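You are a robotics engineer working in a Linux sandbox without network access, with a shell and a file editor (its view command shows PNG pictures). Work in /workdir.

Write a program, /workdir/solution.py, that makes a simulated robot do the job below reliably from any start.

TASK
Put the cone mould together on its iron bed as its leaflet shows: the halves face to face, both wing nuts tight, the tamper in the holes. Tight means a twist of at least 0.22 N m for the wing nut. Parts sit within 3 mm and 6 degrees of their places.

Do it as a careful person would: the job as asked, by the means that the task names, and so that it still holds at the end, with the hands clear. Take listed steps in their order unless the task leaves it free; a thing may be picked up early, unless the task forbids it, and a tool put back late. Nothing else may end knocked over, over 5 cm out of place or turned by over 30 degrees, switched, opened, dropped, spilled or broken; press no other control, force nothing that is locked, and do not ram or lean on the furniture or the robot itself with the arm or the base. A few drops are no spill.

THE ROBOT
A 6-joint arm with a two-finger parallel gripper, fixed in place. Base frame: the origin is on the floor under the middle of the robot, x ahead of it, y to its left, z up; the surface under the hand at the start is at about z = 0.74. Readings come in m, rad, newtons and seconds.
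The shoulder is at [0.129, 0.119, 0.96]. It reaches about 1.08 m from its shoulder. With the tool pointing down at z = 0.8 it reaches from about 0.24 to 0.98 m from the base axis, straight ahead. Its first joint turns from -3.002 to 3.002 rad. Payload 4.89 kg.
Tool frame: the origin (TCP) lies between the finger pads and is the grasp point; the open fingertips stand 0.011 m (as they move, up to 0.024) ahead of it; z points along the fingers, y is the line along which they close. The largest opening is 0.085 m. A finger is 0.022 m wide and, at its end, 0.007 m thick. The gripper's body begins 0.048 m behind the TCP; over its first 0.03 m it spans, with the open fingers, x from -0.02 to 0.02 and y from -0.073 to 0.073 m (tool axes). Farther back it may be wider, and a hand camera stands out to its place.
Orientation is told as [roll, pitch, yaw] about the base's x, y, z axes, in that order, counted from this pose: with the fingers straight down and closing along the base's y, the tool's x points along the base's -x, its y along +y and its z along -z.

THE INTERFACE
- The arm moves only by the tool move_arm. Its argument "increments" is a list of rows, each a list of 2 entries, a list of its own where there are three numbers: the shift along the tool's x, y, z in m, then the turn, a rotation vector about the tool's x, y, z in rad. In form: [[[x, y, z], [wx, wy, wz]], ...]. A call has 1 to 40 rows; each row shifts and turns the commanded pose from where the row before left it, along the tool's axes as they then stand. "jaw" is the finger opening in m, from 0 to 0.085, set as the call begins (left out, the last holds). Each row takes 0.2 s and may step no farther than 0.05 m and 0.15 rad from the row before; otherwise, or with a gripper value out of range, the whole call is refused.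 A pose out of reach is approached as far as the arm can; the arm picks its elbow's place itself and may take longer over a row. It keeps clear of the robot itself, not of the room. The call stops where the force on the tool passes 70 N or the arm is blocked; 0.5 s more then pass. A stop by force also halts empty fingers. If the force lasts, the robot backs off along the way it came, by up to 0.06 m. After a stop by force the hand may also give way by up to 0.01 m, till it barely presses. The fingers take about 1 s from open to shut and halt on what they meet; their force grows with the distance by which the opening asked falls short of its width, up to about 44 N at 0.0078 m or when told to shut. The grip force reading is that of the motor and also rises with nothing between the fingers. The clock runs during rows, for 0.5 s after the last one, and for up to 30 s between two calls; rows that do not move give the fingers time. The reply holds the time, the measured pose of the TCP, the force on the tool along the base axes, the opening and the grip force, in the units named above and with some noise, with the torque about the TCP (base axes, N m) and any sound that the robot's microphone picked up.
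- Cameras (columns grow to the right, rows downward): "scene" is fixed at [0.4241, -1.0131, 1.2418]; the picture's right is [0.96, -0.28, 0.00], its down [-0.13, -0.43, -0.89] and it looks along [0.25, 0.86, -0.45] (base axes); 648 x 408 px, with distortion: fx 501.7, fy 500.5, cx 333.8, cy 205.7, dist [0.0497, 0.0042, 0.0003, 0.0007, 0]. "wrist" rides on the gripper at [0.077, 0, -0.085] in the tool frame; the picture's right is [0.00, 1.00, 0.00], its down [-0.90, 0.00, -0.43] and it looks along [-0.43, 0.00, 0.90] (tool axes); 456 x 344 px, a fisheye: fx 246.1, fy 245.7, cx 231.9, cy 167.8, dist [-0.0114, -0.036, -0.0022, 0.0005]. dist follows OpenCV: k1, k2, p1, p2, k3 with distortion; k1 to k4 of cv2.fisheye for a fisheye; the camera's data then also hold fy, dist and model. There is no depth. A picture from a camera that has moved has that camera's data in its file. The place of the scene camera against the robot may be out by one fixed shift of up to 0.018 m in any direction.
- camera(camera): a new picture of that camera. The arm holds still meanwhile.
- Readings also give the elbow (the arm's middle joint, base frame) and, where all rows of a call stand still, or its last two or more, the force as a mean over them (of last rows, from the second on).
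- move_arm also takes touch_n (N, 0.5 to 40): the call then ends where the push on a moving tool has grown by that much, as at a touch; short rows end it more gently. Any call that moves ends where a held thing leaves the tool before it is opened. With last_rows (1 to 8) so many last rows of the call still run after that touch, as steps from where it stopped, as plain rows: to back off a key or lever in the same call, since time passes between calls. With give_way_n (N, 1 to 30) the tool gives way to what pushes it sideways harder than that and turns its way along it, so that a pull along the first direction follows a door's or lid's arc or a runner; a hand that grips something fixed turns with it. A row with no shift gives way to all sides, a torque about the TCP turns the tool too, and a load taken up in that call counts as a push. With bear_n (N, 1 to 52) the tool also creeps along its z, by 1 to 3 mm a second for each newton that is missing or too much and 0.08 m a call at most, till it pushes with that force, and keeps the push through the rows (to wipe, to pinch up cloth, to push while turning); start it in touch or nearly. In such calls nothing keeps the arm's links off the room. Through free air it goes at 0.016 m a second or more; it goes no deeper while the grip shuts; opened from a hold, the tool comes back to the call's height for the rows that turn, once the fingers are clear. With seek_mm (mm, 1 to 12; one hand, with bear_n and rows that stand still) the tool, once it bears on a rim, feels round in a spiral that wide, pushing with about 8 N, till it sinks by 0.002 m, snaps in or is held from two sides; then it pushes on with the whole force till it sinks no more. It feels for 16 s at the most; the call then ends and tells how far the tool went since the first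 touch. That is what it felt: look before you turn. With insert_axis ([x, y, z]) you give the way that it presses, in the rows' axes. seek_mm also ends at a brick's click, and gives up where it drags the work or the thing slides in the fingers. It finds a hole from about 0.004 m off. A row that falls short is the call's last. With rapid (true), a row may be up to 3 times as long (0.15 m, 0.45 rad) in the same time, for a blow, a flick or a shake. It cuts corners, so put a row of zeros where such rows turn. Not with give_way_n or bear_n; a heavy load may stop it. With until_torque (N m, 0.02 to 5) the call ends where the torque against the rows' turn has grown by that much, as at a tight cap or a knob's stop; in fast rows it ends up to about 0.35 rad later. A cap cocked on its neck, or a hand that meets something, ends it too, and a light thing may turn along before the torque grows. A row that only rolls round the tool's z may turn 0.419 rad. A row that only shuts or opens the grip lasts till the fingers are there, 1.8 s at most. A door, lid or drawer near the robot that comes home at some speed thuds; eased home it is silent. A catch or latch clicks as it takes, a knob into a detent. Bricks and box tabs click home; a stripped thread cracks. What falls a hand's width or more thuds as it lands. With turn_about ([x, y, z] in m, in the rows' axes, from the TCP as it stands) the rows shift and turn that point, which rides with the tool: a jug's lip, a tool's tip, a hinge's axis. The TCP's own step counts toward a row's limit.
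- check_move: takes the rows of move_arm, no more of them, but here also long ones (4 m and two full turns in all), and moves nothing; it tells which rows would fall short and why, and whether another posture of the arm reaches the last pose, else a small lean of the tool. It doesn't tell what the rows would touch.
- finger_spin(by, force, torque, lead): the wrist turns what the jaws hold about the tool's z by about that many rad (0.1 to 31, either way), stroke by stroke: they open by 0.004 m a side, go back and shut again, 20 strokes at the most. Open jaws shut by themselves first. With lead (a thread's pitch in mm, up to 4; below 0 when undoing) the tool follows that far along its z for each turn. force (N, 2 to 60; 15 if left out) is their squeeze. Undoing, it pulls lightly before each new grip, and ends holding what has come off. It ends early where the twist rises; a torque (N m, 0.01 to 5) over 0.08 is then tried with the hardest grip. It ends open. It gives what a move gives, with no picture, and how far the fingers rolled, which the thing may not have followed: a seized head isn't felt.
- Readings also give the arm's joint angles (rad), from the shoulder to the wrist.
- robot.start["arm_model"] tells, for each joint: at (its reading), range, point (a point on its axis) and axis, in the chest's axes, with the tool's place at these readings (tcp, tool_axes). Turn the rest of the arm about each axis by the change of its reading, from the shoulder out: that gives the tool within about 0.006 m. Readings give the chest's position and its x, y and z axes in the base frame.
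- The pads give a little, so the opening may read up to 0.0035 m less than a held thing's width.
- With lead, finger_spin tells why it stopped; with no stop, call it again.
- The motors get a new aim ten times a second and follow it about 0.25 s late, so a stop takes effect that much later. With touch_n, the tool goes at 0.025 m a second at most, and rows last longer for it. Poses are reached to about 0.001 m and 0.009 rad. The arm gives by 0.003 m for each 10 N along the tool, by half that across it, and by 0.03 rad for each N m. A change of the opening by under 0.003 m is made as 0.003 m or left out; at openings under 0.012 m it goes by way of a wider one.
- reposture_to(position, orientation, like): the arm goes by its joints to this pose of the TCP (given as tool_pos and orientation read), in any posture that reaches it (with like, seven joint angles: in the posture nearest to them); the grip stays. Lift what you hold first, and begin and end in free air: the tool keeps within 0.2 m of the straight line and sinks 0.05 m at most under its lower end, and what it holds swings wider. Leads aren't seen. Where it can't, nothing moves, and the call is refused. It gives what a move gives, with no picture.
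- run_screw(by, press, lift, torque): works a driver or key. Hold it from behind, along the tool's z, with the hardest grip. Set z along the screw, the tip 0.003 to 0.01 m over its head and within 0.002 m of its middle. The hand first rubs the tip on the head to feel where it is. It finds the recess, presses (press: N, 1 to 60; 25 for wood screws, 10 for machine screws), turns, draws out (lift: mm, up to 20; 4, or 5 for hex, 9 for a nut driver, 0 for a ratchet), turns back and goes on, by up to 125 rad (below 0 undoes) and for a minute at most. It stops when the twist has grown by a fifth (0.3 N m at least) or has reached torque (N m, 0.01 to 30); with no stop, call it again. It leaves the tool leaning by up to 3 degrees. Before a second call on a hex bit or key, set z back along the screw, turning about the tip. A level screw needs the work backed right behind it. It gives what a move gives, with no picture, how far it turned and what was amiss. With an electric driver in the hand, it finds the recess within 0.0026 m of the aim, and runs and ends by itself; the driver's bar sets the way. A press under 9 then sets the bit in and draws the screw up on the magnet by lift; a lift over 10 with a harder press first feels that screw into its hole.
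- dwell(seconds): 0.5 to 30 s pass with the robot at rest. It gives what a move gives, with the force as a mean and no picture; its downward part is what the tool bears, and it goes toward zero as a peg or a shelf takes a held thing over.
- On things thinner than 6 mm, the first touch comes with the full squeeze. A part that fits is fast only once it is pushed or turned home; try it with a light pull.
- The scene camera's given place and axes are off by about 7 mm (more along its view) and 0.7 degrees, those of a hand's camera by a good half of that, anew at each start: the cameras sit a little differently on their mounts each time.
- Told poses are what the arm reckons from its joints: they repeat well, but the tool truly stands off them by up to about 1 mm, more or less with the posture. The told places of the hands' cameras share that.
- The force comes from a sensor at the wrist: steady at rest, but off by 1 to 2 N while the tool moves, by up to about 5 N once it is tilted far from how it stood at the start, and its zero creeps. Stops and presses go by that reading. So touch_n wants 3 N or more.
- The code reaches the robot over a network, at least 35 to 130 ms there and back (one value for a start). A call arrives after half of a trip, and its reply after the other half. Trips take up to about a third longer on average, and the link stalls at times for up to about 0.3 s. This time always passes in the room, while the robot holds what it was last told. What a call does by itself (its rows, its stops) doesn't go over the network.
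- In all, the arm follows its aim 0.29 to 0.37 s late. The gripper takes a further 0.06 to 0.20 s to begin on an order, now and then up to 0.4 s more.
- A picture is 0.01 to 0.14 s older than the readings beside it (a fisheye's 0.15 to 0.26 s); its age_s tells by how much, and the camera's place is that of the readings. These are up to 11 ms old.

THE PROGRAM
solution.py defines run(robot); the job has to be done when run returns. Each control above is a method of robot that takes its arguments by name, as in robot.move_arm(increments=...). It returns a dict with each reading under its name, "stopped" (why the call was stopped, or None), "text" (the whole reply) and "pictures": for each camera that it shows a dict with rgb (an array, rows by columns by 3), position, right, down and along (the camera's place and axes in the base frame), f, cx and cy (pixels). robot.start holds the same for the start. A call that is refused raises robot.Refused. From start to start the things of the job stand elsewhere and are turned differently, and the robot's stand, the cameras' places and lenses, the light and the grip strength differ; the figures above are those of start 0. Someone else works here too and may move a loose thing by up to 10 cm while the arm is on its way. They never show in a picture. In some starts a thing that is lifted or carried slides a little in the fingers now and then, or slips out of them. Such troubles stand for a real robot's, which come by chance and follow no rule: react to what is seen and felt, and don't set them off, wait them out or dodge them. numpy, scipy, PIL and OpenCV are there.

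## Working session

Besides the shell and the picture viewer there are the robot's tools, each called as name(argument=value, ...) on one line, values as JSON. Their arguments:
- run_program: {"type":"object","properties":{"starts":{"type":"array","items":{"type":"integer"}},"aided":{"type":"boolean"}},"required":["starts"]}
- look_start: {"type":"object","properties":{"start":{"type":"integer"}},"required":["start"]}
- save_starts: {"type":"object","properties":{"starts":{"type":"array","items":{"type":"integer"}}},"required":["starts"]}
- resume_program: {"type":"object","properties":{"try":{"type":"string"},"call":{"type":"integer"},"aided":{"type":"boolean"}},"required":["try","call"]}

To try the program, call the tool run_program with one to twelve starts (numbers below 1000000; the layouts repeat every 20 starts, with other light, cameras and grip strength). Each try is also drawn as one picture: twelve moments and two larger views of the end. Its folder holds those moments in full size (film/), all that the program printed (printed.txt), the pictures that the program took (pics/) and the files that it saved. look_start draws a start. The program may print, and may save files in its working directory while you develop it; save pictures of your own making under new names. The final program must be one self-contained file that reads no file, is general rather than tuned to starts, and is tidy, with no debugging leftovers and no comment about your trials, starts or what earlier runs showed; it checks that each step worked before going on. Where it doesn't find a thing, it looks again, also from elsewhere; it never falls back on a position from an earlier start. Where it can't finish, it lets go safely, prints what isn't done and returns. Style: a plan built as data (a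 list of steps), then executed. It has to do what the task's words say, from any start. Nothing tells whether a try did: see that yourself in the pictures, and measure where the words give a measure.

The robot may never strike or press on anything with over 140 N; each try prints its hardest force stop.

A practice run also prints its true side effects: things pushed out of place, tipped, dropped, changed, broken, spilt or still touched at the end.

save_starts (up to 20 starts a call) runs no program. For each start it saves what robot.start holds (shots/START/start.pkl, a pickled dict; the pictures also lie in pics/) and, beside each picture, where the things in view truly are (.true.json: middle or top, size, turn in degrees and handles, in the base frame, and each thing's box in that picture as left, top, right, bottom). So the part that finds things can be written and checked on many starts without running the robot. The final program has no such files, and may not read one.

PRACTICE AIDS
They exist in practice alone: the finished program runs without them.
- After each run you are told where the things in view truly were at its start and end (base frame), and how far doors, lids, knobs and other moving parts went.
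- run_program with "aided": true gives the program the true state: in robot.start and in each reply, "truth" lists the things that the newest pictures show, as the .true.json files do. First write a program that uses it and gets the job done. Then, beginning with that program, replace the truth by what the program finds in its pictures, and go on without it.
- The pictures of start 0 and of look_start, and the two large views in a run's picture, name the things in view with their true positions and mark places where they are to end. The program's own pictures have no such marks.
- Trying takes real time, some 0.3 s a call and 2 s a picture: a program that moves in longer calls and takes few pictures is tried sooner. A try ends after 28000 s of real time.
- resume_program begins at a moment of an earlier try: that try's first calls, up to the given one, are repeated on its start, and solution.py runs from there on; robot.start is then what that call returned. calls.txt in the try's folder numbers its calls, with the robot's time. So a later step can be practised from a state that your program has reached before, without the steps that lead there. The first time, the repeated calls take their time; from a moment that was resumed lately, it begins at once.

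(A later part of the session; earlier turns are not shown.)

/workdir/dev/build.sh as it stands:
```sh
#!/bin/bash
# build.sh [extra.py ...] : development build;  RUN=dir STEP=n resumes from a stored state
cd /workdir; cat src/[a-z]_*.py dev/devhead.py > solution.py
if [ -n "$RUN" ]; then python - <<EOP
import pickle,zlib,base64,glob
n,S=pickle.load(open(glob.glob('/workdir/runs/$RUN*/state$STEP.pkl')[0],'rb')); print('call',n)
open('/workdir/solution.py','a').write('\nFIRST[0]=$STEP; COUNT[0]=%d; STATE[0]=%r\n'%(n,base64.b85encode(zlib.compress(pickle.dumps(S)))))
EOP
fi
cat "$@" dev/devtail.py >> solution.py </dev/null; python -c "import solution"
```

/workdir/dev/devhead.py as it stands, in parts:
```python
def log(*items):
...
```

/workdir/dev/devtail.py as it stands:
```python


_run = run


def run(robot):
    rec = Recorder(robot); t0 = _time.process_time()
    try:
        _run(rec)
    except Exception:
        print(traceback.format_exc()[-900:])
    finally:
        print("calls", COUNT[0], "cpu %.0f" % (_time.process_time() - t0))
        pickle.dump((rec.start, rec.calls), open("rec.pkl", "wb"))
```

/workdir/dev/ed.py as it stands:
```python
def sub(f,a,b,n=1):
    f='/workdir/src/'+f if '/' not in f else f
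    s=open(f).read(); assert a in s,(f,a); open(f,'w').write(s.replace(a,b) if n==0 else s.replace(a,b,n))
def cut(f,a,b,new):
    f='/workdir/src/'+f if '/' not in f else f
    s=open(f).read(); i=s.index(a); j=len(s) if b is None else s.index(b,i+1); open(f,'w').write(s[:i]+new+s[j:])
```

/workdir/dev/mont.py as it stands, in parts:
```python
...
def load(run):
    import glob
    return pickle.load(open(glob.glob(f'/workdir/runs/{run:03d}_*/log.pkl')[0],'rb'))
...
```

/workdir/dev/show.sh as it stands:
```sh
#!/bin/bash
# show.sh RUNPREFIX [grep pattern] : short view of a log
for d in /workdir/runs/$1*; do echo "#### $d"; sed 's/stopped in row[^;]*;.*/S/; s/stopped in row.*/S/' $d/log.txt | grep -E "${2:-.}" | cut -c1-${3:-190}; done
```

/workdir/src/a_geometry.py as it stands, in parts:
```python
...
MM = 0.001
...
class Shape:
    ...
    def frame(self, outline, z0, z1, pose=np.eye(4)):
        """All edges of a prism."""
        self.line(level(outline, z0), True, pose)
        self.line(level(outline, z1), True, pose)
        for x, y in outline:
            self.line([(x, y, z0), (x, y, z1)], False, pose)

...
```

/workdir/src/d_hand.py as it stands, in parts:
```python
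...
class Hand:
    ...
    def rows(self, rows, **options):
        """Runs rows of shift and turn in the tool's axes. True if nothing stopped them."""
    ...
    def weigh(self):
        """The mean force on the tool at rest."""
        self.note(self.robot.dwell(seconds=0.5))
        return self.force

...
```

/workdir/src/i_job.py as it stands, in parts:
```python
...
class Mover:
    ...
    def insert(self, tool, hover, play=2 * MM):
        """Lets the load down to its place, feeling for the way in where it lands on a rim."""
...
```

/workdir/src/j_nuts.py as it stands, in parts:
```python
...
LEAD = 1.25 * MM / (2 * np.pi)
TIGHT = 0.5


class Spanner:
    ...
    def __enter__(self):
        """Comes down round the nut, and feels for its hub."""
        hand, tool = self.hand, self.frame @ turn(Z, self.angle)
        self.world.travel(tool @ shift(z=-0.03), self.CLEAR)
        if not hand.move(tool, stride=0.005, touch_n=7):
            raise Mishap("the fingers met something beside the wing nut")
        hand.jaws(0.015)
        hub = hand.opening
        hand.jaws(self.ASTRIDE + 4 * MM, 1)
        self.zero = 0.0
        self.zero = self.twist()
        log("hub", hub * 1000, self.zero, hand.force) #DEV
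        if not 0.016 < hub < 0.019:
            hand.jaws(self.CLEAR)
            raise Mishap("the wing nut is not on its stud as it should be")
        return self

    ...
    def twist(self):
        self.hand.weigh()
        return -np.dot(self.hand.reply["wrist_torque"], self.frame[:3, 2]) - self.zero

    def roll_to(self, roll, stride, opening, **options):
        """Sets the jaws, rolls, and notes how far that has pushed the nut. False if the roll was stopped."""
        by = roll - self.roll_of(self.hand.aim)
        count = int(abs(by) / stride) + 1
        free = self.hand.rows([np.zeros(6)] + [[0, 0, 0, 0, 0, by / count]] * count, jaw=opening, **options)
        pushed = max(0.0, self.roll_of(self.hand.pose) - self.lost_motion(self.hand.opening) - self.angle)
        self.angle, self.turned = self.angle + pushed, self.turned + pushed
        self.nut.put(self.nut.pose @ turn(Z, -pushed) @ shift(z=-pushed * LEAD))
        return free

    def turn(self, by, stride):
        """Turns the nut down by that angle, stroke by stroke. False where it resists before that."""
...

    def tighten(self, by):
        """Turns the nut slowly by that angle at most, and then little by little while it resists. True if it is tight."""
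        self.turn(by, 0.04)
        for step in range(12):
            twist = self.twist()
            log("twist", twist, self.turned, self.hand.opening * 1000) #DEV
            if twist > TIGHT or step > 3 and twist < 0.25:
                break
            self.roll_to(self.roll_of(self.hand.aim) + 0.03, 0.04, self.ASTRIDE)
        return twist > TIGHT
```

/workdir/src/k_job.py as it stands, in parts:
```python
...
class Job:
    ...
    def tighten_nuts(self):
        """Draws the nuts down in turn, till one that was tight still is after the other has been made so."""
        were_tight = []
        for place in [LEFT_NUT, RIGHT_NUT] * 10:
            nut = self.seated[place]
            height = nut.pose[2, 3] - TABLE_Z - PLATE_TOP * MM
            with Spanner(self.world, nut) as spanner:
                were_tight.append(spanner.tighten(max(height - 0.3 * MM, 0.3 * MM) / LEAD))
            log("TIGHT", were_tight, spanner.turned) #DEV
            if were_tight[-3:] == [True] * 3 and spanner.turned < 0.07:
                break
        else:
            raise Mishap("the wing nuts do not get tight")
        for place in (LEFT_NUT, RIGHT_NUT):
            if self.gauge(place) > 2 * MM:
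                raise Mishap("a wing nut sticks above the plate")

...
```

```bash
cd /workdir; cat src/c_vision.py src/c_wsearch.py
```

```text
# ------------------------------------------------------------------ pictures and model fitting

MOUNT_SLACK = np.array([0.004, 0.004, 0.004, 0.007, 0.007, 0.007])
FLAT = np.array([0.02, 0.02, 1e-5, 1e-5, 1e-5, 0.5])
FREE = np.array([0.02, 0.02, 0.005, 0.2, 0.2, 0.5])

# log(red / green), log(blue / green) and log(green), less the table's; then the spread of each
PALETTE = np.array([
    [(0.00, 0.00, -0.10), (0.035, 0.035, 0.35)],
    [(0.92, -0.25, -0.70), (0.17, 0.09, 0.35)],
    [(0.30, -0.63, -0.15), (0.08, 0.16, 0.40)],
    [(0.47, -0.29, -0.70), (0.07, 0.08, 0.35)],
    [(0.46, -0.50, -0.20), (0.05, 0.07, 0.30)],
    [(0.17, -0.06, -0.68), (0.04, 0.04, 0.22)],
    [(0.19, -0.10, 0.15), (0.05, 0.05, 0.35)]])


@dataclass(eq=False)
class Body:
    """A shape at a pose. It is expected at anchor, within slack (shift, then turn, in base axes)."""
    shape: Shape
    pose: np.ndarray
    slack: np.ndarray = field(default_factory=FREE.copy)
    anchor: np.ndarray = None

    def __post_init__(self):
        self.anchor = self.pose if self.anchor is None else self.anchor

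    @property
    def middle(self):
        return carry(self.pose, self.shape.middle)

    @property
    def cloud(self):
        return carry(self.pose, self.shape.cloud)


class View:
    """One picture. A wrist picture has the tool's pose, and a mount that corrects the camera's place."""

    def __init__(self, picture, tool=None, opening=None, mount=np.eye(4)):
        self.picture, self.tool, self.opening, self.mount = picture, tool, opening, mount
        self.rgb = cv2.GaussianBlur(picture["rgb"].astype(np.float32), (0, 0), 0.6)
        self.clear = np.zeros(self.rgb.shape[:2], bool)
        self.clear[3:-3, 3:-3] = True
        if tool is None:
            self.told, self.blockers = np.eye(4), []
            self.told[:3] = np.transpose([picture[key] for key in ("right", "down", "along", "position")])
        else:
            self.told, self.blockers = tool @ CAMERA, [Body(hand_shape(round(opening / MM)), tool)]
            rows, columns = np.indices(self.clear.shape)
            self.clear &= np.hypot(columns - picture["cx"], rows - picture["cy"]) < 0.95 * picture["f"]

    def colours(self):
        """For each colour of the palette, how likely each pixel is of it. The table is the bright, blue tint."""
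        logs = np.log(self.rgb + 8)
        tints = logs[..., [0, 2, 1]] - logs[..., 1:2] * np.float32([1, 1, 0])
        sample = tints[self.clear][::3]
        weights = np.clip(sample[:, 1] - sample[:, 0], 0, 0.4) ** 3 * np.exp(2 * sample[:, 2])
        counts, *bins = np.histogram2d(sample[:, 0], sample[:, 1], 100, [(-0.7, 0.3), (-0.4, 0.6)], weights=weights)
        peak = np.unravel_index(ndimage.gaussian_filter(counts, 1.5).argmax(), counts.shape)
        table = sample[np.abs(sample[:, :2] - [bins[0][peak[0]], bins[1][peak[1]]]).max(1) < 0.04]
        tints -= np.float32([*np.median(table[:, :2], 0), np.percentile(table[:, 2], 60)])
        odds = np.array([np.exp(-0.5 * np.sum(((tints - mean) / spread) ** 2, 2)) / spread.prod()
                         for mean, spread in np.float32(PALETTE)])
        return (odds / (odds.sum(0) + 2.0)).astype(np.float16)

    @property
    def pose(self):
        return self.told @ self.mount

    def lens(self, points):
        x, y, z = np.moveaxis(points, -1, 0)
        k = self.picture["dist"]
        if self.picture["model"] == "fisheye":
            radius = np.hypot(x, y) + 1e-12
            angle = np.arctan2(radius, z)
            scale = angle * np.polyval([k[3], k[2], k[1], k[0], 1], np.minimum(angle, 1.4) ** 2) / radius
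            u, v = x * scale, y * scale
        else:
            x, y = x / np.maximum(z, 1e-3), y / np.maximum(z, 1e-3)
            square = x * x + y * y
            scale = np.polyval([k[4], k[1], k[0], 1], np.minimum(square, 2.0))
            u = x * scale + 2 * k[2] * x * y + k[3] * (square + 2 * x * x)
            v = y * scale + k[2] * (square + 2 * y * y) + 2 * k[3] * x * y
        return np.stack([self.picture["cx"] + self.picture["f"] * u, self.picture["cy"] + self.picture["fy"] * v], -1)

    def project(self, points):
        return self.lens(carry(inverse(self.pose), points))

    def at(self, image, pixels):
        """The image's values at the nearest pixels."""
        height, width = image.shape[:2]
        return image[np.clip(np.rint(pixels[..., 1]), 0, height - 1).astype(int),
                     np.clip(np.rint(pixels[..., 0]), 0, width - 1).astype(int)]

    def sees(self, points, blockers):
        seen = self.at(self.clear, self.project(points))
        for body in [*blockers, *self.blockers]:
            if seen.any():
                back = inverse(body.pose)
                seen[seen] = ~body.shape.hides(carry(back, self.pose[:3, 3]), carry(back, points[seen]))
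        return seen

    def cover(self, pose, solids):
        """The pixels that solids, given by their corners, take up, with a little margin."""
        mask = np.zeros(self.clear.shape, np.uint8)
        for corners in solids:
            points = np.vstack([corners] + [(corners + np.roll(corners, by, 0)) / 2 for by in (1, len(corners) // 2)])
            cv2.fillConvexPoly(mask, cv2.convexHull(np.int32(np.rint(self.project(carry(pose, points))))), 1)
        return cv2.dilate(mask, np.ones((3, 3), np.uint8)) > 0

    def agreement(self, body, blockers):
        """How many points of the body's skin have the right colour, how many the table's, and how many show.

        Steel mirrors the table unless it faces up, and looks like iron in the shade."""
        shape = body.shape
        points, normals = carry(body.pose, shape.skin), shape.normals @ body.pose[:3, :3].T
        shown = np.sum(normals * unit(self.pose[:3, 3] - points), 1) > 0.3
        shown &= (shape.colours != STEEL) | (normals[:, 2] > 0.5)
        shown[shown] = self.sees(points[shown], [body] + [b for b in blockers if b is not body])
        seen = self.at(self.colours.transpose(1, 2, 0), self.project(points[shown])).astype(float)
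        seen[:, STEEL] += seen[:, IRON]
        return np.array([seen[np.arange(len(seen)), shape.colours[shown]].sum(), seen[:, TABLE].sum(), len(seen)])


class Trace:
    """The visible edges of a body in one view, and the steps in colour found across each."""

    def __init__(self, body, view, blockers, reach):
        self.body, self.view = body, view
        points, tangents = body.shape.edges(carry(inverse(body.pose), view.pose[:3, 3]))
        seen = view.sees(carry(body.pose, points), [body] + [b for b in blockers if b is not body])
        self.points = points[seen]
        pixels = view.project(carry(body.pose, self.points))
        along = view.project(carry(body.pose, self.points + MM * tangents[seen])) - pixels
        self.size = np.minimum(np.linalg.norm(along, axis=1) * body.shape.spacing / 2.5, 1.0)
        along = unit(along)
        self.normals = along[:, ::-1] * [1, -1]
        offsets = np.arange(-reach - 1.0, reach + 1.1, 0.5)
        self.steps = np.zeros((len(pixels), len(offsets) - 4))
        self.strength = np.zeros_like(self.steps)
        if not len(pixels):
            return
        across = (pixels[:, None] + offsets[:, None] * self.normals[:, None]).astype(np.float32)
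        profile = sum(cv2.remap(view.rgb, across + (slide * along[:, None]).astype(np.float32), None, cv2.INTER_CUBIC)
                      for slide in (-1, 0, 1)) / 3
        slope = np.linalg.norm(profile[:, 2:] - profile[:, :-2], axis=2)
        before, here, after = slope[:, :-2], slope[:, 1:-1], slope[:, 2:]
        peak = (here > before) & (here >= after) & view.at(view.clear, across[:, 2:-2])
        fine = 0.25 * (after - before) / np.maximum(2 * here - before - after, 1e-6)
        self.steps = np.sum(pixels * self.normals, 1)[:, None] + offsets[2:-2] + np.where(peak, fine, 0)
        self.strength = np.where(peak, here ** 2 / (here ** 2 + 8.0 ** 2) * (1 + here / 100), 0)

    def match(self, spread):
        """For each edge point: how far off (px) its likeliest step lies, and how much that counts."""
        pixels = self.view.project(carry(self.body.pose, self.points))
        misses = self.steps - np.sum(pixels * self.normals, 1)[:, None]
        weights = self.strength / (1 + (misses / spread) ** 2) ** 2
        best = np.arange(len(misses)), weights.argmax(1)
        return misses[best], weights[best] * self.size

    def slopes(self):
        """How each miss changes with a nudge of the body, and with one of the camera on its mount."""
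        camera = self.view.pose
        places = carry(self.body.pose, self.points)
        local = carry(inverse(camera), places)
        pixels = self.view.lens(local)
        rate = np.stack([np.sum((self.view.lens(local + 1e-6 * axis) - pixels) * self.normals, 1) / 1e-6
                         for axis in (X, Y, Z)], 1)
        outer = rate @ camera[:3, :3].T
        return (np.c_[outer, np.cross(places - self.body.pose[:3, 3], outer)],
                -np.c_[rate, np.cross(local, rate)])


def scan(body, views, others, reach):
    """Tries many nudges of about that size at once, and takes the one that lays most edge on steps in colour."""
    ranges = [np.linalg.norm(view.pose[:3, 3] - body.middle) for view in views]
    pixel = min(ranges) / views[0].picture["f"]
    traces = [Trace(body, view, others, int(3 * reach / pixel) + 3) for view in views]
    slopes = np.vstack([trace.slopes()[0] for trace in traces])
    strength = np.vstack([np.minimum(trace.strength, 1.2) * trace.size[:, None] for trace in traces])
    scatter = np.minimum(body.slack, np.repeat([reach, reach / body.shape.radius], 3))
    random, best, width = np.random.default_rng(0), np.zeros((1, 6)), strength.shape[1]
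    for share in (1, 0.5, 0.3, 0.15) if len(slopes) else ():
        lobe = -(np.arange(-8, 9) / (2 + 0.8 * share * reach / pixel)) ** 2
        table = np.exp(ndimage.grey_dilation(np.log(strength + 1e-3), structure=lobe[None]))
        nudges = np.vstack([best, best[random.integers(len(best), size=700)] + random.normal(size=(700, 6)) * scatter * share])
        cells = np.clip(np.rint(2 * nudges @ slopes.T).astype(int) + width // 2, 0, width - 1)
        best = nudges[np.argsort(-table[np.arange(len(table)), cells].sum(1))[:8]]
    body.pose = nudged(body.pose, best[0])


def refine(sightings, others=(), spreads=(2, 1.5, 1, 0.7, 0.7), mount=None):
    """Moves bodies, and the camera on its mount if that is given, till their edges lie on those in the views.

    sightings maps each body to its views. Gives for each body how much edge was found, and how much sought."""
    bodies, found = list(sightings), {}
    size = 6 * len(bodies) + 6
    for spread in spreads:
        stiffness, pull = np.zeros((size, size)), np.zeros(size)
        stiffness[-6:, -6:] = np.diag(MOUNT_SLACK ** -2.0) * (1e12 if mount is None else 1)
        if mount is not None:
            pull[-6:] = difference(np.eye(4), mount) / MOUNT_SLACK ** 2
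        for index, body in enumerate(bodies):
            own = np.arange(6 * index, 6 * index + 6)
            both = np.r_[own, size - 6:size]
            stiffness[own, own] += body.slack ** -2.0
            pull[own] += difference(body.anchor, body.pose) / body.slack ** 2
            hits = total = 0.0
            for view in sightings[body]:
                trace = Trace(body, view, others, max(2.0, 2 * spread))
                if len(trace.points):
                    misses, weights = trace.match(spread)
                    slopes = np.hstack(trace.slopes())
                    stiffness[np.ix_(both, both)] += slopes.T @ (slopes * weights[:, None])
                    pull[both] += slopes.T @ (weights * misses)
                    hits, total = hits + np.minimum(weights, trace.size).sum(), total + trace.size.sum()
            found[body] = hits, total + 5
        step = np.linalg.solve(stiffness, pull).reshape(-1, 6)
        for body, nudge in zip(bodies, step):
            body.pose = nudged(body.pose, nudge)
        if mount is not None:
            mount[:] = mount @ nudged(np.eye(4), step[-1])
    return found


# ------------------------------------------------------------------ finding things

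class Hull:
    """A box of voxels on the table, and the colours that the views see through each of them."""

    def __init__(self, views, frame, low, high, step):
        self.views, self.frame, self.step = views, frame @ shift(*low, step / 2), step
        self.size = tuple(np.ceil(np.subtract(high, [*low, 0]) / step).astype(int))
        self.points = carry(self.frame, np.indices(self.size).reshape(3, -1).T * step)
        self.pixels, self.weights = [], []
        for view in views:
            clear = view.clear.copy()
            for hand in view.blockers:
                clear &= ~view.cover(hand.pose, hand.shape.corners[:8])
            pixels = view.at(np.arange(clear.size, dtype=np.int32).reshape(clear.shape), view.project(self.points))
            ranges = np.linalg.norm(self.points - view.pose[:3, 3], axis=1)
            self.pixels.append(pixels)
            self.weights.append(np.float32(clear.ravel()[pixels] / np.clip(ranges / 0.2, 1, 2)))
        self.total = np.maximum(sum(self.weights), min(0.5 * len(views), 1.2))
        self.table = self.share([view.colours[TABLE] for view in views])
        patches = ndimage.label(ndimage.binary_opening(self.table[..., 0] > 0.6, iterations=2))[0]
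        cells = np.argwhere((patches > 0) & (np.bincount(patches.ravel())[patches] * step ** 2 > 0.002))
        self.top = np.zeros(self.size[:2], np.uint8)
        if len(cells):
            cv2.fillConvexPoly(self.top, cv2.convexHull(np.int32(cells[:, ::-1])), 1)

    def share(self, images):
        """The mean over the views of the images' values at each voxel."""
        seen = sum(weights * image.ravel()[pixels] for image, pixels, weights in zip(images, self.pixels, self.weights))
        return (seen / self.total).reshape(self.size)

    def evidence(self, colour, known):
        """Where the colour shows, apart from the known things that have it."""
        images = [view.colours[colour].copy() for view in self.views]
        for view, image in zip(self.views, images):
            shade = view.colours[IRON].copy() if colour == STEEL else None
            for body in known:
                solids, paints = body.shape.corners, body.shape.paints
                image[view.cover(body.pose, [s for s, paint in zip(solids, paints) if paint in (colour, None)])] = 0
                if shade is not None:
                    shade[view.cover(body.pose, solids)] = 0
            image += 0 if shade is None else shade
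        return self.share(images)

    def strays(self, known):
        """The voxels of unknown things that stand on the table."""
        images = [1 - view.colours[TABLE] for view in self.views]
        for view, image in zip(self.views, images):
            for body in known:
                image[view.cover(body.pose, body.shape.corners)] = 0
        solid = (self.share(images) > 0.55) & (self.table < 0.2) & (self.top[..., None] > 0)
        return ndimage.binary_opening(np.logical_and.accumulate(solid, 2), np.ones((2, 2, 1)))


class Search:
    """Looks for a shape in a hull: its colours should show just inside its skin, and not just outside."""

    YAWS = np.arange(36) * np.pi / 18

    def __init__(self, hull, shape, known):
        self.hull, self.shape, self.known = hull, shape, known
        colours, layers = np.unique(shape.colours, return_inverse=True)
        picks = np.random.default_rng(0).permutation(len(shape.skin))[:200]
        inner, outer = ((shape.skin + depth * shape.normals)[picks] for depth in (-1.2 * MM, 3 * MM + hull.step))
        self.probes, self.layers = np.vstack([inner, outer]) - shape.middle, np.tile(layers[picks], 2)
        self.signs = np.r_[np.ones(len(picks)), -0.7 * (shape.distance(outer) > hull.step / 2)] / len(picks)
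        self.margin = int(np.linalg.norm(self.probes, axis=1).max() / hull.step) + 2
        evidence = np.array([hull.evidence(colour, known) for colour in colours])
        self.promise = ndimage.maximum_filter(evidence[np.bincount(layers).argmax()], 5) * hull.top[..., None]
        rim, none = (self.margin, self.margin), (0, 0)
        self.evidence = np.pad(np.pad(evidence, [none, rim, rim, none], "edge"), [none, none, none, rim])

    def guesses(self, stances):
        """Scores and poses: the best place for each stance, at each yaw that is better than its neighbours."""
        step, strides = self.hull.step, np.array(self.evidence.strides) // self.evidence.itemsize
        guesses = []
        for stance in stances:
            layer = min(int(carry(stance, self.shape.middle)[2] / step), self.hull.size[2] - 1)
            seeds = level(np.argwhere(self.promise[..., layer] > 0.25), layer)
            starts, round_ = (seeds + self.margin) @ strides[1:], []
            for pose in [turn(Z, yaw) @ stance for yaw in self.YAWS] if len(seeds) else ():
                offsets = np.c_[self.layers, np.rint(self.probes @ pose[:3, :3].T / step).astype(int)] @ strides
                scores = self.evidence.ravel()[starts[:, None] + offsets] @ self.signs
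                x, y, _ = seeds[scores.argmax()] * step - carry(pose, self.shape.middle)
                round_.append((scores.max(), self.hull.frame @ shift(x, y, -step / 2) @ pose))
            guesses += [guess for index, guess in enumerate(round_)
                        if round_[index - 1][0] < guess[0] >= round_[(index + 1) % len(round_)][0]]
        return sorted(guesses, key=lambda guess: -guess[0])

    def climb(self, pose):
        """The best pose nearby, free to lean."""
        centred = inverse(self.hull.frame) @ pose @ shift(*self.shape.middle)
        random, spread = np.random.default_rng(0), np.repeat([5 * MM, 0.25], 3)
        for _ in range(12):
            steps = random.normal(size=(150, 6)) * spread
            turns = Rotation.from_rotvec(steps[:, 3:]).as_matrix() @ centred[:3, :3]
            places = self.probes @ turns.transpose(0, 2, 1) + centred[:3, 3] + steps[:, None, :3]
            cells = [np.broadcast_to(self.layers, places.shape[:2]), *np.moveaxis(places / self.hull.step + self.margin, 2, 0)]
            best = steps[np.argsort(ndimage.map_coordinates(self.evidence, cells, order=1) @ self.signs)[-15:]]
            centred, spread = nudged(centred, best.mean(0)), 0.4 * spread + 0.6 * best.std(0)
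        return self.hull.frame @ centred @ shift(*-self.shape.middle)

    def find(self, stances, loose=True, places=5):
        """The good fits of the shape to the pictures, the best first."""
        fits = []
        while len(fits) < places and not any(fit.good and fit.edges > 0.52 for fit in fits):
            guesses = self.guesses(stances)
            if not guesses or guesses[0][0] < 0.08:
                break
            spot = carry(guesses[0][1], self.shape.middle)
            rivals = [pose for score, pose in guesses if score > 0.6 * guesses[0][0]
                      and np.linalg.norm((carry(pose, self.shape.middle) - spot)[:2]) < 0.03][:8]
            views, reach = best_views(self.hull.views, spot, 4, self.known), self.hull.step
            best = max(Fit(Body(self.shape, pose, FLAT), views, self.known, reach) for pose in rivals)
            if loose:
                starts = [best.body.pose] + [self.climb(pose) for pose in rivals[:4] if best.edges < 0.62]
                leaning = max(Fit(Body(self.shape, pose, FREE), views, self.known, reach) for pose in starts)
                best = leaning if leaning.edges > 1.12 * best.edges else best
            fits.append(best)
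            self.promise[np.linalg.norm((self.hull.points - spot)[:, :2], axis=1).reshape(self.hull.size) < 0.025] = 0
        return sorted((fit for fit in fits if fit.good), key=lambda fit: -fit.edges)


def best_views(views, spot, count, blockers):
    """The views that show the spot largest."""
    def cost(view):
        return np.linalg.norm(spot - view.pose[:3, 3]) + (not view.sees(spot[None], blockers)[0])
    return sorted(views, key=cost)[:count]


class Fit:
    """A body fitted to views, with the shares of its edges and of its colour that show where they should."""

    def __init__(self, body, views, others, reach=0.0):
        self.body = body
        if reach:
            scan(body, views, others, reach)
        hits, sought = refine({body: views}, others)[body]
        right, _, shown = sum(view.agreement(body, others) for view in views)
        self.edges, self.colour, self.merit = hits / sought, right / (shown + 3), hits - 0.35 * sought
        skin = carry(body.pose, body.shape.skin)
        sunk = min([skin[:, 2].min() - TABLE_Z] + [other.shape.distance(carry(inverse(other.pose), skin)).min()
                                                   for other in others if other is not body])
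        self.good = self.edges > 0.3 and self.colour > 0.5 and sunk > -4 * MM

    def __lt__(self, other):
        return (self.good, self.merit) < (other.good, other.merit)
```

```bash
cd /workdir; bash dev/show.sh 024_start4 "twist|stroke|TIGHT|hub|gauge|==|STOP" 150 | sed -n '14,140p'
```

```text
282 gauge 0.52 0.84 8.45 (-87.8 -0.3 78.1|-0.0 0.0 30.6) plate (-0.3 0.5 59.9|0.0 0.0 0.1)
287 hub 17.60 0.00 [0.10 -0.60 0.50]
288 stroke True 3.88 [0.13 -0.04 0.05] [1.10 1.00 -0.40] 20.90
290 stroke True 7.04 [0.15 0.00 0.05] [1.10 -0.10 0.40] 20.20
292 stroke True 10.18 [0.10 -0.11 0.04] [0.70 1.10 0.50] 20.20
294 stroke True 13.31 [0.10 -0.03 0.05] [0.60 0.40 0.50] 20.50
296 stroke True 16.44 [0.06 0.00 0.04] [1.30 1.20 0.60] 20.90
298 stroke True 19.61 [0.09 -0.05 0.03] [0.80 0.10 1.60] 20.20
300 stroke True 22.74 [0.16 -0.08 0.04] [0.90 0.50 0.70] 20.20
302 stroke True 25.88 [0.19 -0.11 0.04] [-0.20 -0.50 0.30] 20.50
304 stroke True 29.01 [0.09 -0.12 0.04] [0.10 0.30 0.10] 20.90
306 stroke True 32.17 [0.08 0.01 0.05] [0.80 0.70 0.60] 20.20
308 stroke True 32.66 [0.10 -0.11 0.04] [0.10 -0.10 0.20] 20.50
316 gauge 0.46 0.81 1.05 (-87.9 0.1 70.8|0.0 0.0 -42.4) plate (-0.3 0.5 59.9|0.0 0.0 0.1)
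316 == 11 screw on the second wing nut t 694.70
359 gauge 0.52 0.91 7.39 (88.3 -0.1 77.3|0.0 -0.0 -120.9) plate (0.2 0.3 60.1|0.0 -0.0 0.1)
364 hub 16.90 0.01 [0.00 -0.60 0.70]
365 stroke True 1.42 [0.14 -0.09 0.06] [-0.40 -1.20 0.90] 20.90
367 stroke True 4.57 [0.10 -0.05 0.04] [-0.30 -0.90 0.10] 20.90
369 stroke True 7.73 [0.14 0.00 0.03] [-0.30 -1.10 -0.70] 20.20
371 stroke True 10.86 [0.09 -0.05 0.04] [-0.60 -0.90 -0.10] 20.50
373 stroke True 13.99 [0.03 0.02 0.04] [-0.20 -0.90 0.10] 20.90
375 stroke True 17.16 [0.11 -0.04 0.04] [0.10 -1.00 0.20] 20.20
377 stroke True 20.29 [0.13 -0.06 0.05] [0.20 -0.90 0.10] 20.50
379 stroke True 23.42 [0.09 -0.04 0.03] [-0.60 -0.80 -0.20] 20.90
381 stroke True 26.58 [0.06 -0.03 0.04] [0.20 -0.10 1.20] 20.20
383 stroke True 29.71 [0.11 -0.02 0.05] [-0.30 -0.90 0.30] 20.50
385 stroke True 32.11 [0.14 -0.02 0.03] [-0.20 -1.10 0.20] 20.90
393 gauge 0.45 0.86 0.64 (88.0 -0.3 70.9|0.0 -0.0 -162.6) plate (0.3 0.1 60.4|0.0 0.0 0.1)
393 == 12 tighten both wing nuts t 887.60
398 hub 17.30 0.01 [-0.20 -0.90 0.40]
401 stroke True 2.62 [0.09 -0.13 0.05] [-0.70 -0.20 0.50] 20.50
404 stroke True 3.75 [0.09 -0.03 0.05] [-0.40 -0.70 0.60] 20.90
405 twist 0.04 3.75 20.90
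407 twist 0.04 3.78 20.90
409 twist 0.05 3.81 20.90
411 twist 0.02 3.84 20.90
413 twist 0.04 3.87 20.90
415 TIGHT [False] 3.87
420 hub 16.90 0.01 [-0.40 -0.60 0.70]
422 stroke True 1.68 [0.08 -0.07 0.05] [-0.30 -0.60 0.60] 20.50
423 twist 0.03 1.68 20.50
425 twist 0.04 1.71 20.50
427 twist 0.04 1.74 20.50
429 twist 0.04 1.77 20.50
431 twist 0.03 1.80 20.50
433 TIGHT [False False] 1.80
438 hub 16.90 0.02 [-0.70 -1.20 1.50]
440 stroke True 1.48 [0.19 -0.05 0.06] [-0.40 -0.60 0.80] 20.90
441 twist 0.02 1.48 20.50
443 twist 0.03 1.51 20.90
445 twist 0.03 1.55 20.90
447 twist 0.02 1.57 20.90
449 twist 0.04 1.61 20.90
451 TIGHT [False False False] 1.61
456 hub 16.90 0.02 [-0.80 -0.70 0.80]
458 stroke True 1.48 [0.12 -0.07 0.05] [-0.30 -0.70 0.40] 20.90
459 twist 0.04 1.48 20.50
461 twist 0.03 1.52 20.90
463 twist 0.04 1.54 20.90
465 twist 0.04 1.58 20.90
467 twist 0.03 1.60 20.90
469 TIGHT [False False False False] 1.60
474 hub 17.30 0.03 [-0.50 -0.90 0.40]
475 stroke False 0.29 [0.10 0.03 0.22] [-0.40 0.40 0.20] 18.70
476 twist 0.16 0.29 18.40
478 twist 0.18 0.32 18.70
480 twist 0.19 0.35 18.70
482 twist 0.19 0.37 18.70
484 twist 0.20 0.39 19.10
486 TIGHT [False False False False False] 0.39
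491 hub 16.90 0.02 [-0.20 -0.30 0.40]
493 stroke True 1.57 [0.10 -0.02 0.19] [-0.20 -0.70 0.40] 17.60
494 twist 0.11 1.57 17.60
496 twist 0.12 1.59 17.60
498 twist 0.12 1.62 17.60
500 twist 0.12 1.65 17.60
502 twist 0.13 1.68 18.00
504 TIGHT [False False False False False False] 1.68
509 hub 17.30 0.02 [-0.80 -1.00 0.60]
510 stroke False 0.02 [0.13 0.07 0.50] [0.70 -1.50 0.20] 22.00
511 twist -0.01 0.02 29.50
513 twist 0.04 0.07 22.00
515 twist -0.00 0.08 24.10
516 STOP move_arm S
517 twist 0.12 0.12 20.50
519 twist 0.23 0.14 21.20
521 TIGHT [False False False False False False False] 0.14
526 hub 16.90 0.01 [-0.60 -0.50 0.70]
527 stroke False 0.39 [0.06 -0.09 0.13] [-1.10 -1.60 0.30] 18.00
528 twist 0.13 0.39 17.60
530 twist 0.22 0.40 18.40
532 twist 0.25 0.42 18.70
534 twist 0.26 0.45 18.70
536 twist 0.27 0.48 18.70
538 twist 0.26 0.51 18.70
540 twist 0.26 0.53 18.70
542 twist 0.28 0.56 19.10
544 twist 0.29 0.58 19.10
546 twist 0.31 0.62 19.10
548 twist 0.31 0.64 19.10
550 twist 0.33 0.66 19.40
553 TIGHT [False False False False False False False False] 0.70
558 hub 17.30 0.02 [-0.50 -0.80 0.00]
559 stroke False 0.01 [0.05 0.15 0.47] [-0.10 -0.80 0.50] 21.60
560 twist 0.99 0.01 21.20
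562 TIGHT [False False False False False False False False True] 0.01
567 hub 16.90 0.01 [-0.30 -0.80 0.40]
568 stroke False 0.01 [0.15 -0.06 0.55] [-0.40 -1.00 0.40] 21.20
569 twist 0.00 0.01 20.20
571 twist 0.02 0.07 20.20
573 twist 0.13 0.08 20.90
575 twist 0.00 0.17 20.50
577 twist 0.03 0.17 20.50
579 TIGHT [False False False False False False False False True False] 0.17
584 hub 17.30 0.01 [-0.60 -1.00 -0.20]
585 stroke False 0.01 [0.04 0.07 0.52] [-0.40 -0.60 0.40] 22.00
586 twist 0.00 0.01 29.50
588 twist 0.61 0.03 21.60
590 TIGHT [False False False False False False False False True False True] 0.03
595 hub 16.90 0.02 [0.10 -0.90 0.30]
596 stroke False 0.00 [0.08 -0.01 0.57] [-0.10 -0.60 0.30] 21.20
597 twist 0.00 0.00 20.50
599 twist 0.08 0.04 21.20
601 twist 0.01 0.08 20.90
603 twist 0.08 0.08 20.90
605 twist 0.54 0.14 20.50
```

```bash
cd /workdir; cat > dev/t20.py <<'EOF'
import sys,pickle,glob,numpy as np
d=glob.glob('/workdir/runs/'+sys.argv[1]+'*')[0]
start,calls=pickle.load(open(d+'/rec.pkl','rb'))
a,b=int(sys.argv[2]),int(sys.argv[3])
for i in range(a-1,min(b,len(calls))):
    n,args,r=calls[i]
    inc=args.get('increments',[])
    o={k:(round(v,4) if isinstance(v,float) else v) for k,v in args.items() if k!='increments'}
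    print(i+1,n,len(inc),'roll %.3f'%sum(x[1][2] for x in inc),o,'| t %.1f q6 %.3f w %.1f g %.0f tz %.2f z %.1f'%(r['time'],r['joint angles'][-1],r['width']*1000,r['grasp_force'],r['wrist_torque'][2],r['tool_pos'][2]*1000),(r.get('stopped') or '')[:int(sys.argv[4]) if len(sys.argv)>4 else 150])
EOF
python dev/t20.py 024_start4 505 520 300; echo; python dev/t20.py 024_start4 556 592
```

```text
505 move_arm 17 roll -1.891 {'jaw': 0.048} | t 1132.5 q6 -1.075 w 48.2 g 0 tz 0.03 z 870.8 
506 move_arm 6 roll -0.000 {'touch_n': 7} | t 1134.5 q6 -1.073 w 48.2 g 0 tz 0.02 z 840.5 
507 move_arm 2 roll 0.000 {'jaw': 0.015} | t 1136.6 q6 -1.073 w 17.3 g 20 tz 0.03 z 840.6 
508 move_arm 1 roll 0.000 {'jaw': 0.024} | t 1137.7 q6 -1.073 w 24.1 g 0 tz 0.01 z 840.6 
509 dwell 0 roll 0.000 {'seconds': 0.5} | t 1138.8 q6 -1.073 w 24.1 g 0 tz 0.02 z 840.6 
510 move_arm 40 roll 1.544 {'jaw': 0.02, 'until_torque': 0.3} | t 1143.7 q6 -0.375 w 22.0 g 17 tz 0.50 z 841.0 stopped in row 21: the torque grew by the amount asked; the commanded pose is now the measured one
511 dwell 0 roll 0.000 {'seconds': 0.5} | t 1144.8 q6 -0.365 w 29.5 g 0 tz 0.02 z 841.1 
512 move_arm 2 roll 0.030 {'jaw': 0.02} | t 1147.2 q6 -0.337 w 21.6 g 3 tz 0.08 z 840.3 
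513 dwell 0 roll 0.000 {'seconds': 0.5} | t 1148.3 q6 -0.337 w 22.0 g 2 tz 0.08 z 840.8 
514 move_arm 2 roll 0.030 {'jaw': 0.02} | t 1150.6 q6 -0.300 w 22.3 g 2 tz 0.03 z 840.7 
515 dwell 0 roll 0.000 {'seconds': 0.5} | t 1151.7 q6 -0.305 w 24.1 g 1 tz 0.02 z 841.2 
516 move_arm 2 roll 0.030 {'jaw': 0.02} | t 1154.4 q6 -0.302 w 20.9 g 6 tz 0.19 z 841.0 stopped in row 2: the held thing left the tool; the commanded pose is now the measured one
517 dwell 0 roll 0.000 {'seconds': 0.5} | t 1155.5 q6 -0.307 w 20.5 g 4 tz 0.14 z 841.0 
518 move_arm 2 roll 0.030 {'jaw': 0.02} | t 1156.6 q6 -0.278 w 21.2 g 6 tz 0.27 z 841.0 
519 dwell 0 roll 0.000 {'seconds': 0.5} | t 1157.7 q6 -0.278 w 21.2 g 6 tz 0.26 z 841.0 
520 move_arm 1 roll 0.000 {'jaw': 0.048} | t 1159.2 q6 -0.269 w 48.2 g 0 tz 0.02 z 841.0 

556 move_arm 2 roll 0.000 {'jaw': 0.015} | t 1217.3 q6 -0.937 w 17.3 g 21 tz 0.02 z 841.6 
557 move_arm 1 roll 0.000 {'jaw': 0.024} | t 1218.4 q6 -0.939 w 24.1 g 0 tz 0.01 z 841.2 
558 dwell 0 roll 0.000 {'seconds': 0.5} | t 1219.5 q6 -0.939 w 24.1 g 0 tz 0.02 z 841.2 
559 move_arm 40 roll 1.544 {'jaw': 0.02, 'until_torque': 0.3} | t 1224.4 q6 -0.260 w 21.6 g 15 tz 0.47 z 841.4 stopped in row 21: the torque grew by the amount asked; the commanded pose is now the measured one
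560 dwell 0 roll 0.000 {'seconds': 0.5} | t 1225.5 q6 -0.267 w 21.2 g 33 tz 1.03 z 841.4 
561 move_arm 1 roll 0.000 {'jaw': 0.048} | t 1226.8 q6 -0.239 w 48.2 g 0 tz 0.02 z 841.3 
562 move_arm 4 roll 0.012 {} | t 1228.3 q6 -0.230 w 48.2 g 0 tz 0.01 z 871.4 
563 move_arm 21 roll -1.966 {'jaw': 0.048} | t 1233.6 q6 -2.386 w 48.2 g 0 tz 0.02 z 871.6 
564 move_arm 7 roll -0.003 {'touch_n': 7} | t 1235.7 q6 -2.393 w 48.2 g 0 tz 0.01 z 840.7 
565 move_arm 2 roll 0.000 {'jaw': 0.015} | t 1237.9 q6 -2.391 w 16.9 g 20 tz 0.00 z 840.7 
566 move_arm 1 roll 0.000 {'jaw': 0.024} | t 1239.0 q6 -2.391 w 24.1 g 0 tz 0.00 z 840.7 
567 dwell 0 roll 0.000 {'seconds': 0.5} | t 1240.1 q6 -2.391 w 24.1 g 0 tz 0.01 z 840.7 
568 move_arm 40 roll 1.544 {'jaw': 0.02, 'until_torque': 0.3} | t 1244.6 q6 -1.724 w 21.2 g 19 tz 0.55 z 840.6 stopped in row 20: the torque grew by the amount asked; the commanded pose is now the measured one
569 dwell 0 roll 0.000 {'seconds': 0.5} | t 1245.7 q6 -1.714 w 20.2 g 0 tz 0.01 z 840.5 
570 move_arm 2 roll 0.030 {'jaw': 0.02} | t 1246.8 q6 -1.684 w 20.2 g 1 tz 0.04 z 840.6 
571 dwell 0 roll 0.000 {'seconds': 0.5} | t 1247.9 q6 -1.684 w 20.2 g 0 tz 0.03 z 840.6 
572 move_arm 2 roll 0.030 {'jaw': 0.02} | t 1249.1 q6 -1.658 w 20.9 g 3 tz 0.15 z 840.6 
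573 dwell 0 roll 0.000 {'seconds': 0.5} | t 1250.1 q6 -1.656 w 20.9 g 3 tz 0.14 z 840.6 
574 move_arm 2 roll 0.030 {'jaw': 0.02} | t 1251.9 q6 -1.641 w 18.4 g 26 tz 0.69 z 840.8 
575 dwell 0 roll 0.000 {'seconds': 0.5} | t 1253.0 q6 -1.621 w 20.5 g 0 tz 0.01 z 840.8 
576 move_arm 2 roll 0.030 {'jaw': 0.02} | t 1254.1 q6 -1.595 w 20.5 g 0 tz 0.03 z 840.7 
577 dwell 0 roll 0.000 {'seconds': 0.5} | t 1255.2 q6 -1.595 w 20.5 g 0 tz 0.04 z 840.7 
578 move_arm 1 roll 0.000 {'jaw': 0.048} | t 1256.5 q6 -1.595 w 48.2 g 0 tz 0.01 z 840.7 
579 move_arm 5 roll 0.006 {} | t 1258.3 q6 -1.587 w 48.2 g 0 tz 0.01 z 870.5 
580 move_arm 8 roll 0.472 {'jaw': 0.048} | t 1260.9 q6 -0.925 w 48.2 g 0 tz 0.02 z 871.2 
581 move_arm 6 roll -0.003 {'touch_n': 7} | t 1262.8 q6 -0.925 w 48.2 g 0 tz 0.02 z 841.4 
582 move_arm 2 roll 0.000 {'jaw': 0.015} | t 1265.0 q6 -0.925 w 17.3 g 20 tz 0.02 z 841.4 
583 move_arm 1 roll 0.000 {'jaw': 0.024} | t 1266.1 q6 -0.925 w 24.1 g 0 tz 0.01 z 841.3 
584 dwell 0 roll 0.000 {'seconds': 0.5} | t 1267.2 q6 -0.925 w 24.1 g 0 tz 0.01 z 841.4 
585 move_arm 40 roll 1.544 {'jaw': 0.02, 'until_torque': 0.3} | t 1271.9 q6 -0.237 w 22.0 g 17 tz 0.52 z 841.4 stopped in row 21: the torque grew by the amount asked; the commanded pose is now the measured one
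586 dwell 0 roll 0.000 {'seconds': 0.5} | t 1273.0 q6 -0.234 w 29.5 g 0 tz 0.02 z 841.5 
587 move_arm 2 roll 0.030 {'jaw': 0.02} | t 1274.8 q6 -0.218 w 22.0 g 20 tz 0.67 z 841.3 
588 dwell 0 roll 0.000 {'seconds': 0.5} | t 1275.9 q6 -0.216 w 21.6 g 20 tz 0.63 z 841.4 
589 move_arm 1 roll 0.000 {'jaw': 0.048} | t 1277.2 q6 -0.197 w 48.2 g 0 tz 0.02 z 841.4 
590 move_arm 4 roll 0.005 {} | t 1278.8 q6 -0.188 w 48.2 g 0 tz 0.02 z 870.3 
591 move_arm 19 roll -1.841 {'jaw': 0.048} | t 1283.6 q6 -2.222 w 48.2 g 0 tz 0.02 z 872.4 
592 move_arm 7 roll -0.002 {'touch_n': 7} | t 1285.8 q6 -2.229 w 48.2 g 0 tz 0.01 z 841.6 
```

```bash
cd /workdir; cat dev/ed.py; python - <<'EOF'
import sys; sys.path.insert(0,'dev')
from ed import *
f='src/j_nuts.py'
sub(f,'TIGHT = 0.5\n','TIGHT = 0.42\n')
sub(f,'''        self.zero = 0.0
        self.zero = self.twist()
        log("hub", hub * 1000, self.zero, hand.force) #DEV
''','''        log("hub", hub * 1000, self.twist(), hand.force) #DEV
''')
sub(f,'''        self.hand.weigh()
        return -np.dot(self.hand.reply["wrist_torque"], self.frame[:3, 2]) - self.zero
''','''        return -np.dot(self.hand.reply["wrist_torque"], self.frame[:3, 2])
''')
sub(f,'''        free = self.hand.rows([np.zeros(6)] + [[0, 0, 0, 0, 0, by / count]] * count, jaw=opening, **options)
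''','''        if abs(self.hand.opening - opening) > 3 * MM:
            options["jaw"] = opening
        free = self.hand.rows([np.zeros(6)] + [[0, 0, 0, 0, 0, by / count]] * count, **options)
''')
cut(f,'    def tighten(self, by):','        return twist > TIGHT\n','')
s=open(f).read()
print(s[-700:])
EOF
```

```text
def sub(f,a,b,n=1):
    f='/workdir/src/'+f if '/' not in f else f
    s=open(f).read(); assert a in s,(f,a); open(f,'w').write(s.replace(a,b) if n==0 else s.replace(a,b,n))
def cut(f,a,b,new):
    f='/workdir/src/'+f if '/' not in f else f
    s=open(f).read(); i=s.index(a); j=len(s) if b is None else s.index(b,i+1); open(f,'w').write(s[:i]+new+s[j:])
fore that."""
        goal, lost = self.turned + by, self.lost_motion(self.ASTRIDE)
        for _ in range(int(by / np.pi) + 3):
            if self.angle + lost > self.SWEEP - 0.4:
                self.angle = self.farthest_back(self.angle)
                self.roll_to(self.angle, 0.4, self.CLEAR)
            end = min(self.SWEEP, self.angle + lost + goal - self.turned)
            free = self.roll_to(end, stride, self.ASTRIDE, until_torque=0.3)
            log("stroke", free, self.turned, self.hand.reply["wrist_torque"], self.hand.force, self.hand.opening * 1000) #DEV
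            if not free or end < self.SWEEP:
                return free
        return True

        return twist > TIGHT
```

```bash
cd /workdir; python - <<'EOF'
import sys; sys.path.insert(0,'dev')
from ed import *
f='src/j_nuts.py'
sub(f,'''        return twist > TIGHT
''','''    def tighten(self, by):
        """Turns the nut slowly by that angle at most. True if it stands still under the twist of a tight one."""
        goal, enough = self.turned + by, self.twist() + TIGHT
        for _ in range(8):
            if self.turn(max(goal - self.turned, 0.1), 0.04) or self.twist() > enough:
                break
        return self.twist() > enough
''')
f='src/k_job.py'
sub(f,'max(height - 0.3 * MM, 0.3 * MM)','max(height - 0.2 * MM, 0.45 * MM)')
sub(f,'spanner.turned < 0.07','spanner.turned < 0.15')
EOF
RUN=024_start4 STEP=12 bash dev/build.sh
```

```text
call 393
```

resume_program(try="024_start4", call=393)

```text
start 4: the program ran to its end; ended at 1190 s after 110 calls; force stops 0; side effects: none; picture: runs/025_start4/film.png
truly, at the start (base frame, m): mould half middle [0.439, 0.649, 0.763], turned -54.0 degrees; end clamp middle [0.564, 0.534, 0.757], turned 31.0 degrees; mould half middle [0.324, 0.657, 0.763], turned 151.0 degrees; end clamp middle [0.699, 0.651, 0.757], turned 139.0 degrees; filling plate middle [0.272, 0.844, 0.745], turned -125.0 degrees; pin tamper middle [0.314, 0.857, 0.758], turned 131.0 degrees; wing nut middle [0.483, 0.693, 0.748], turned 142.0 degrees; wing nut middle [0.406, 0.77, 0.748], turned -104.0 degrees
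truly, at the end (base frame, m): end clamp middle [0.592, 0.716, 0.777], turned -45.0 degrees; mould half middle [0.535, 0.761, 0.777], turned 135.0 degrees; end clamp middle [0.49, 0.818, 0.777], turned 135.0 degrees; filling plate middle [0.54, 0.767, 0.805], turned -45.0 degrees; pin tamper middle [0.54, 0.766, 0.802], turned -45.0 degrees; wing nut middle [0.479, 0.829, 0.821], turned -117.0 degrees; wing nut middle [0.603, 0.705, 0.821], turned 14.0 degrees; mould leaflet middle [0.626, 1.021, 0.873], turned -41.0 degrees
The mould is put together.
calls 503 cpu 9
```

```bash
cd /workdir; bash dev/show.sh 025_start4 "twist|stroke|TIGHT|hub|gauge|==|STOP|TEXT" 150
```

```text
#### /workdir/runs/025_start4
393 == 12 tighten both wing nuts t 887.60
397 hub 17.30 0.01 [-0.60 -1.10 0.90]
400 stroke True 2.62 [0.19 -0.05 0.05] [-0.50 -1.70 0.10] 20.50
403 stroke True 4.26 [0.05 -0.04 0.05] [0.40 -1.00 0.90] 20.90
405 TIGHT [False] 4.26
409 hub 16.90 0.02 [-0.50 -0.20 0.90]
411 stroke True 2.25 [0.09 -0.07 0.06] [0.30 -1.50 0.60] 20.50
413 TIGHT [False False] 2.25
417 hub 17.30 0.01 [-0.80 -0.50 0.60]
419 stroke True 1.49 [0.12 -0.06 0.13] [0.20 0.20 1.00] 21.20
421 stroke False 2.26 [0.14 -0.06 0.11] [-0.40 -1.40 1.40] 17.60
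422 stroke True 2.39 [0.13 -0.05 0.26] [-0.20 -0.70 1.00] 18.70
424 TIGHT [False False False] 2.39
428 hub 16.90 0.02 [-0.30 -0.80 1.10]
430 stroke True 1.59 [0.14 -0.06 0.12] [-0.40 -0.90 0.70] 20.90
432 stroke True 2.24 [0.10 -0.08 0.12] [-0.50 -0.60 0.20] 20.90
434 TIGHT [False False False False] 2.24
438 hub 16.90 0.01 [-1.20 -1.20 0.50]
439 stroke False 0.08 [0.11 -0.13 0.57] [-0.60 -1.60 1.40] 19.40
441 TIGHT [False False False False True] 0.08
445 hub 16.90 0.02 [-0.70 -0.30 0.90]
447 stroke False 1.04 [0.08 -0.08 0.09] [-0.60 -0.50 0.10] 20.90
448 stroke False 1.04 [0.09 -0.04 0.00] [-0.30 -0.50 0.20] 29.50
449 stroke False 1.06 [0.08 -0.05 0.42] [-0.40 -0.90 0.50] 21.20
450 stroke False 1.06 [0.10 -0.06 0.01] [-0.50 -0.60 0.60] 28.40
451 stroke False 1.06 [0.14 -0.02 0.59] [-0.10 -1.10 0.10] 21.20
453 TIGHT [False False False False True True] 1.06
457 hub 16.90 0.01 [-0.60 -1.30 0.20]
458 stroke False 0.06 [0.13 0.00 0.46] [0.10 -1.40 0.60] 21.20
460 TIGHT [False False False False True True True] 0.06
466 gauge 0.45 0.79 0.34 (-87.9 0.2 69.5|0.0 0.0 -71.8) plate (-0.2 -0.3 59.4|0.0 0.0 -0.1)
472 gauge 0.46 0.87 -0.43 (88.0 -0.1 69.5|-0.0 0.0 -120.7) plate (0.3 -1.0 60.2|0.0 0.0 0.4)
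472 == 13 stand the tamper in the holes t 1127.20
489 STOP move_arm S
502 == 14 take the hand away t 1187.30
```

```bash
cd /workdir; tail -22 runs/025_start4/log.txt | cut -c1-220; python dev/t20.py 025_start4 85 100 200
```

```text
458 stroke False 0.06 [0.13 0.00 0.46] [0.10 -1.40 0.60] 21.20
460 TIGHT [False False False False True True True] 0.06
466 gauge 0.45 0.79 0.34 (-87.9 0.2 69.5|0.0 0.0 -71.8) plate (-0.2 -0.3 59.4|0.0 0.0 -0.1)
472 gauge 0.46 0.87 -0.43 (88.0 -0.1 69.5|-0.0 0.0 -120.7) plate (0.3 -1.0 60.2|0.0 0.0 0.4)
472 == 13 stand the tamper in the holes t 1127.20
472 FETCH pin tamper 2.01 (409.4 892.1 811.7|179.0 15.2 -135.2) -> (544.5 764.2 838.4|-180.0 15.0 -44.9)
474 track pin tamper 0.47 0.87 16.90 [-0.24 -0.79 0.00 0.00 -0.00 6.74] [[16.83 0.01]]
479 shut 18.00 17.00 35.70 [-0.38 -0.05 0.01 -1.67 -5.91 3.33] [-0.60 -2.00 1.90]
480 sight 0.52 0.88 [0.70 -2.49 8.66] w 18.00
483 sight 0.58 0.90 [-0.49 -1.00 10.61] w 18.00
487 settled [0.34 -0.24 0.14 2.26 -1.83 -0.50]
488 lowered [-0.16 -0.44 5.54 0.87 -1.86 -0.24] [0.00 -1.40 -1.10] stopped in row 15: the force on the tool changed by as much as was asked; the commanded pose now lies on the row's line, as far along as the tool got
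489 STOP move_arm stopped in row 1: it sank and bears again, or is held from two sides; the commanded pose is now the measured one
489 sought [-0.46 -2.44 0.34 13.93 -10.62 -2.45]  [4.538, -1.396]
the tool went since the first touch: [-0.0005, -0.0019, 0.0001]
chest position: [-0.0001, -0.0002, 0.9599]
chest axes: [[1.0, 0.0, 0.0], [0.0, 1.0, 0.0], [0.0, 0.0, 1.0]]
stopped in row 1: it sank and bears again, or is held from two sides; the commanded pose is now the measured one
490 lowered [0.40 0.20 0.24 2.99 0.26 -2.24] [-0.40 -0.30 0.50] stopped in row 2: the force on the tool changed by as much as was asked; the commanded pose now lies on the row's line, as far along as the tool got
496 confirm pin tamper True 0.59 0.90 [1.21 -2.66 3.29 35.99 -25.78 -12.27]
502 confirm pin tamper True 0.48 0.92 [0.46 -1.61 0.39 24.08 -0.33 -2.81]
502 == 14 take the hand away t 1187.30
85 move_arm 1 roll 0.000 {'jaw': 0.015} | t 1139.3 q6 0.271 w 18.0 g 17 tz 0.06 z 811.7 
86 move_arm 1 roll 0.000 {'jaw': 0.0} | t 1140.4 q6 0.271 w 18.0 g 36 tz 0.06 z 811.7 Traceback (most recent call last):
  File "/workdir/dev/t20.py", line 9, in <module>
    print(i+1,n,len(inc),'roll %.3f'%sum(x[1][2] for x in inc),o,'| t %.1f q6 %.3f w %.1f g %.0f tz %.2f z %.1f'%(r['time'],r['joint angles'][-1],r['width']*1000,r['grasp_force'],r['wrist_torque'][2],r['tool_pos'][2]*1000),(r.get('stopped') or '')[:int(sys.argv[4]) if len(sys.argv)>4 else 150])
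                                                                                                                  ~^^^^^^^^
KeyError: 'time'
```

```bash
cd /workdir; bash dev/build.sh; df -h /workdir | tail -1; du -sh runs
```

```text
/dev/vda        252G  2.3G   79G   3% /
784M	runs
```

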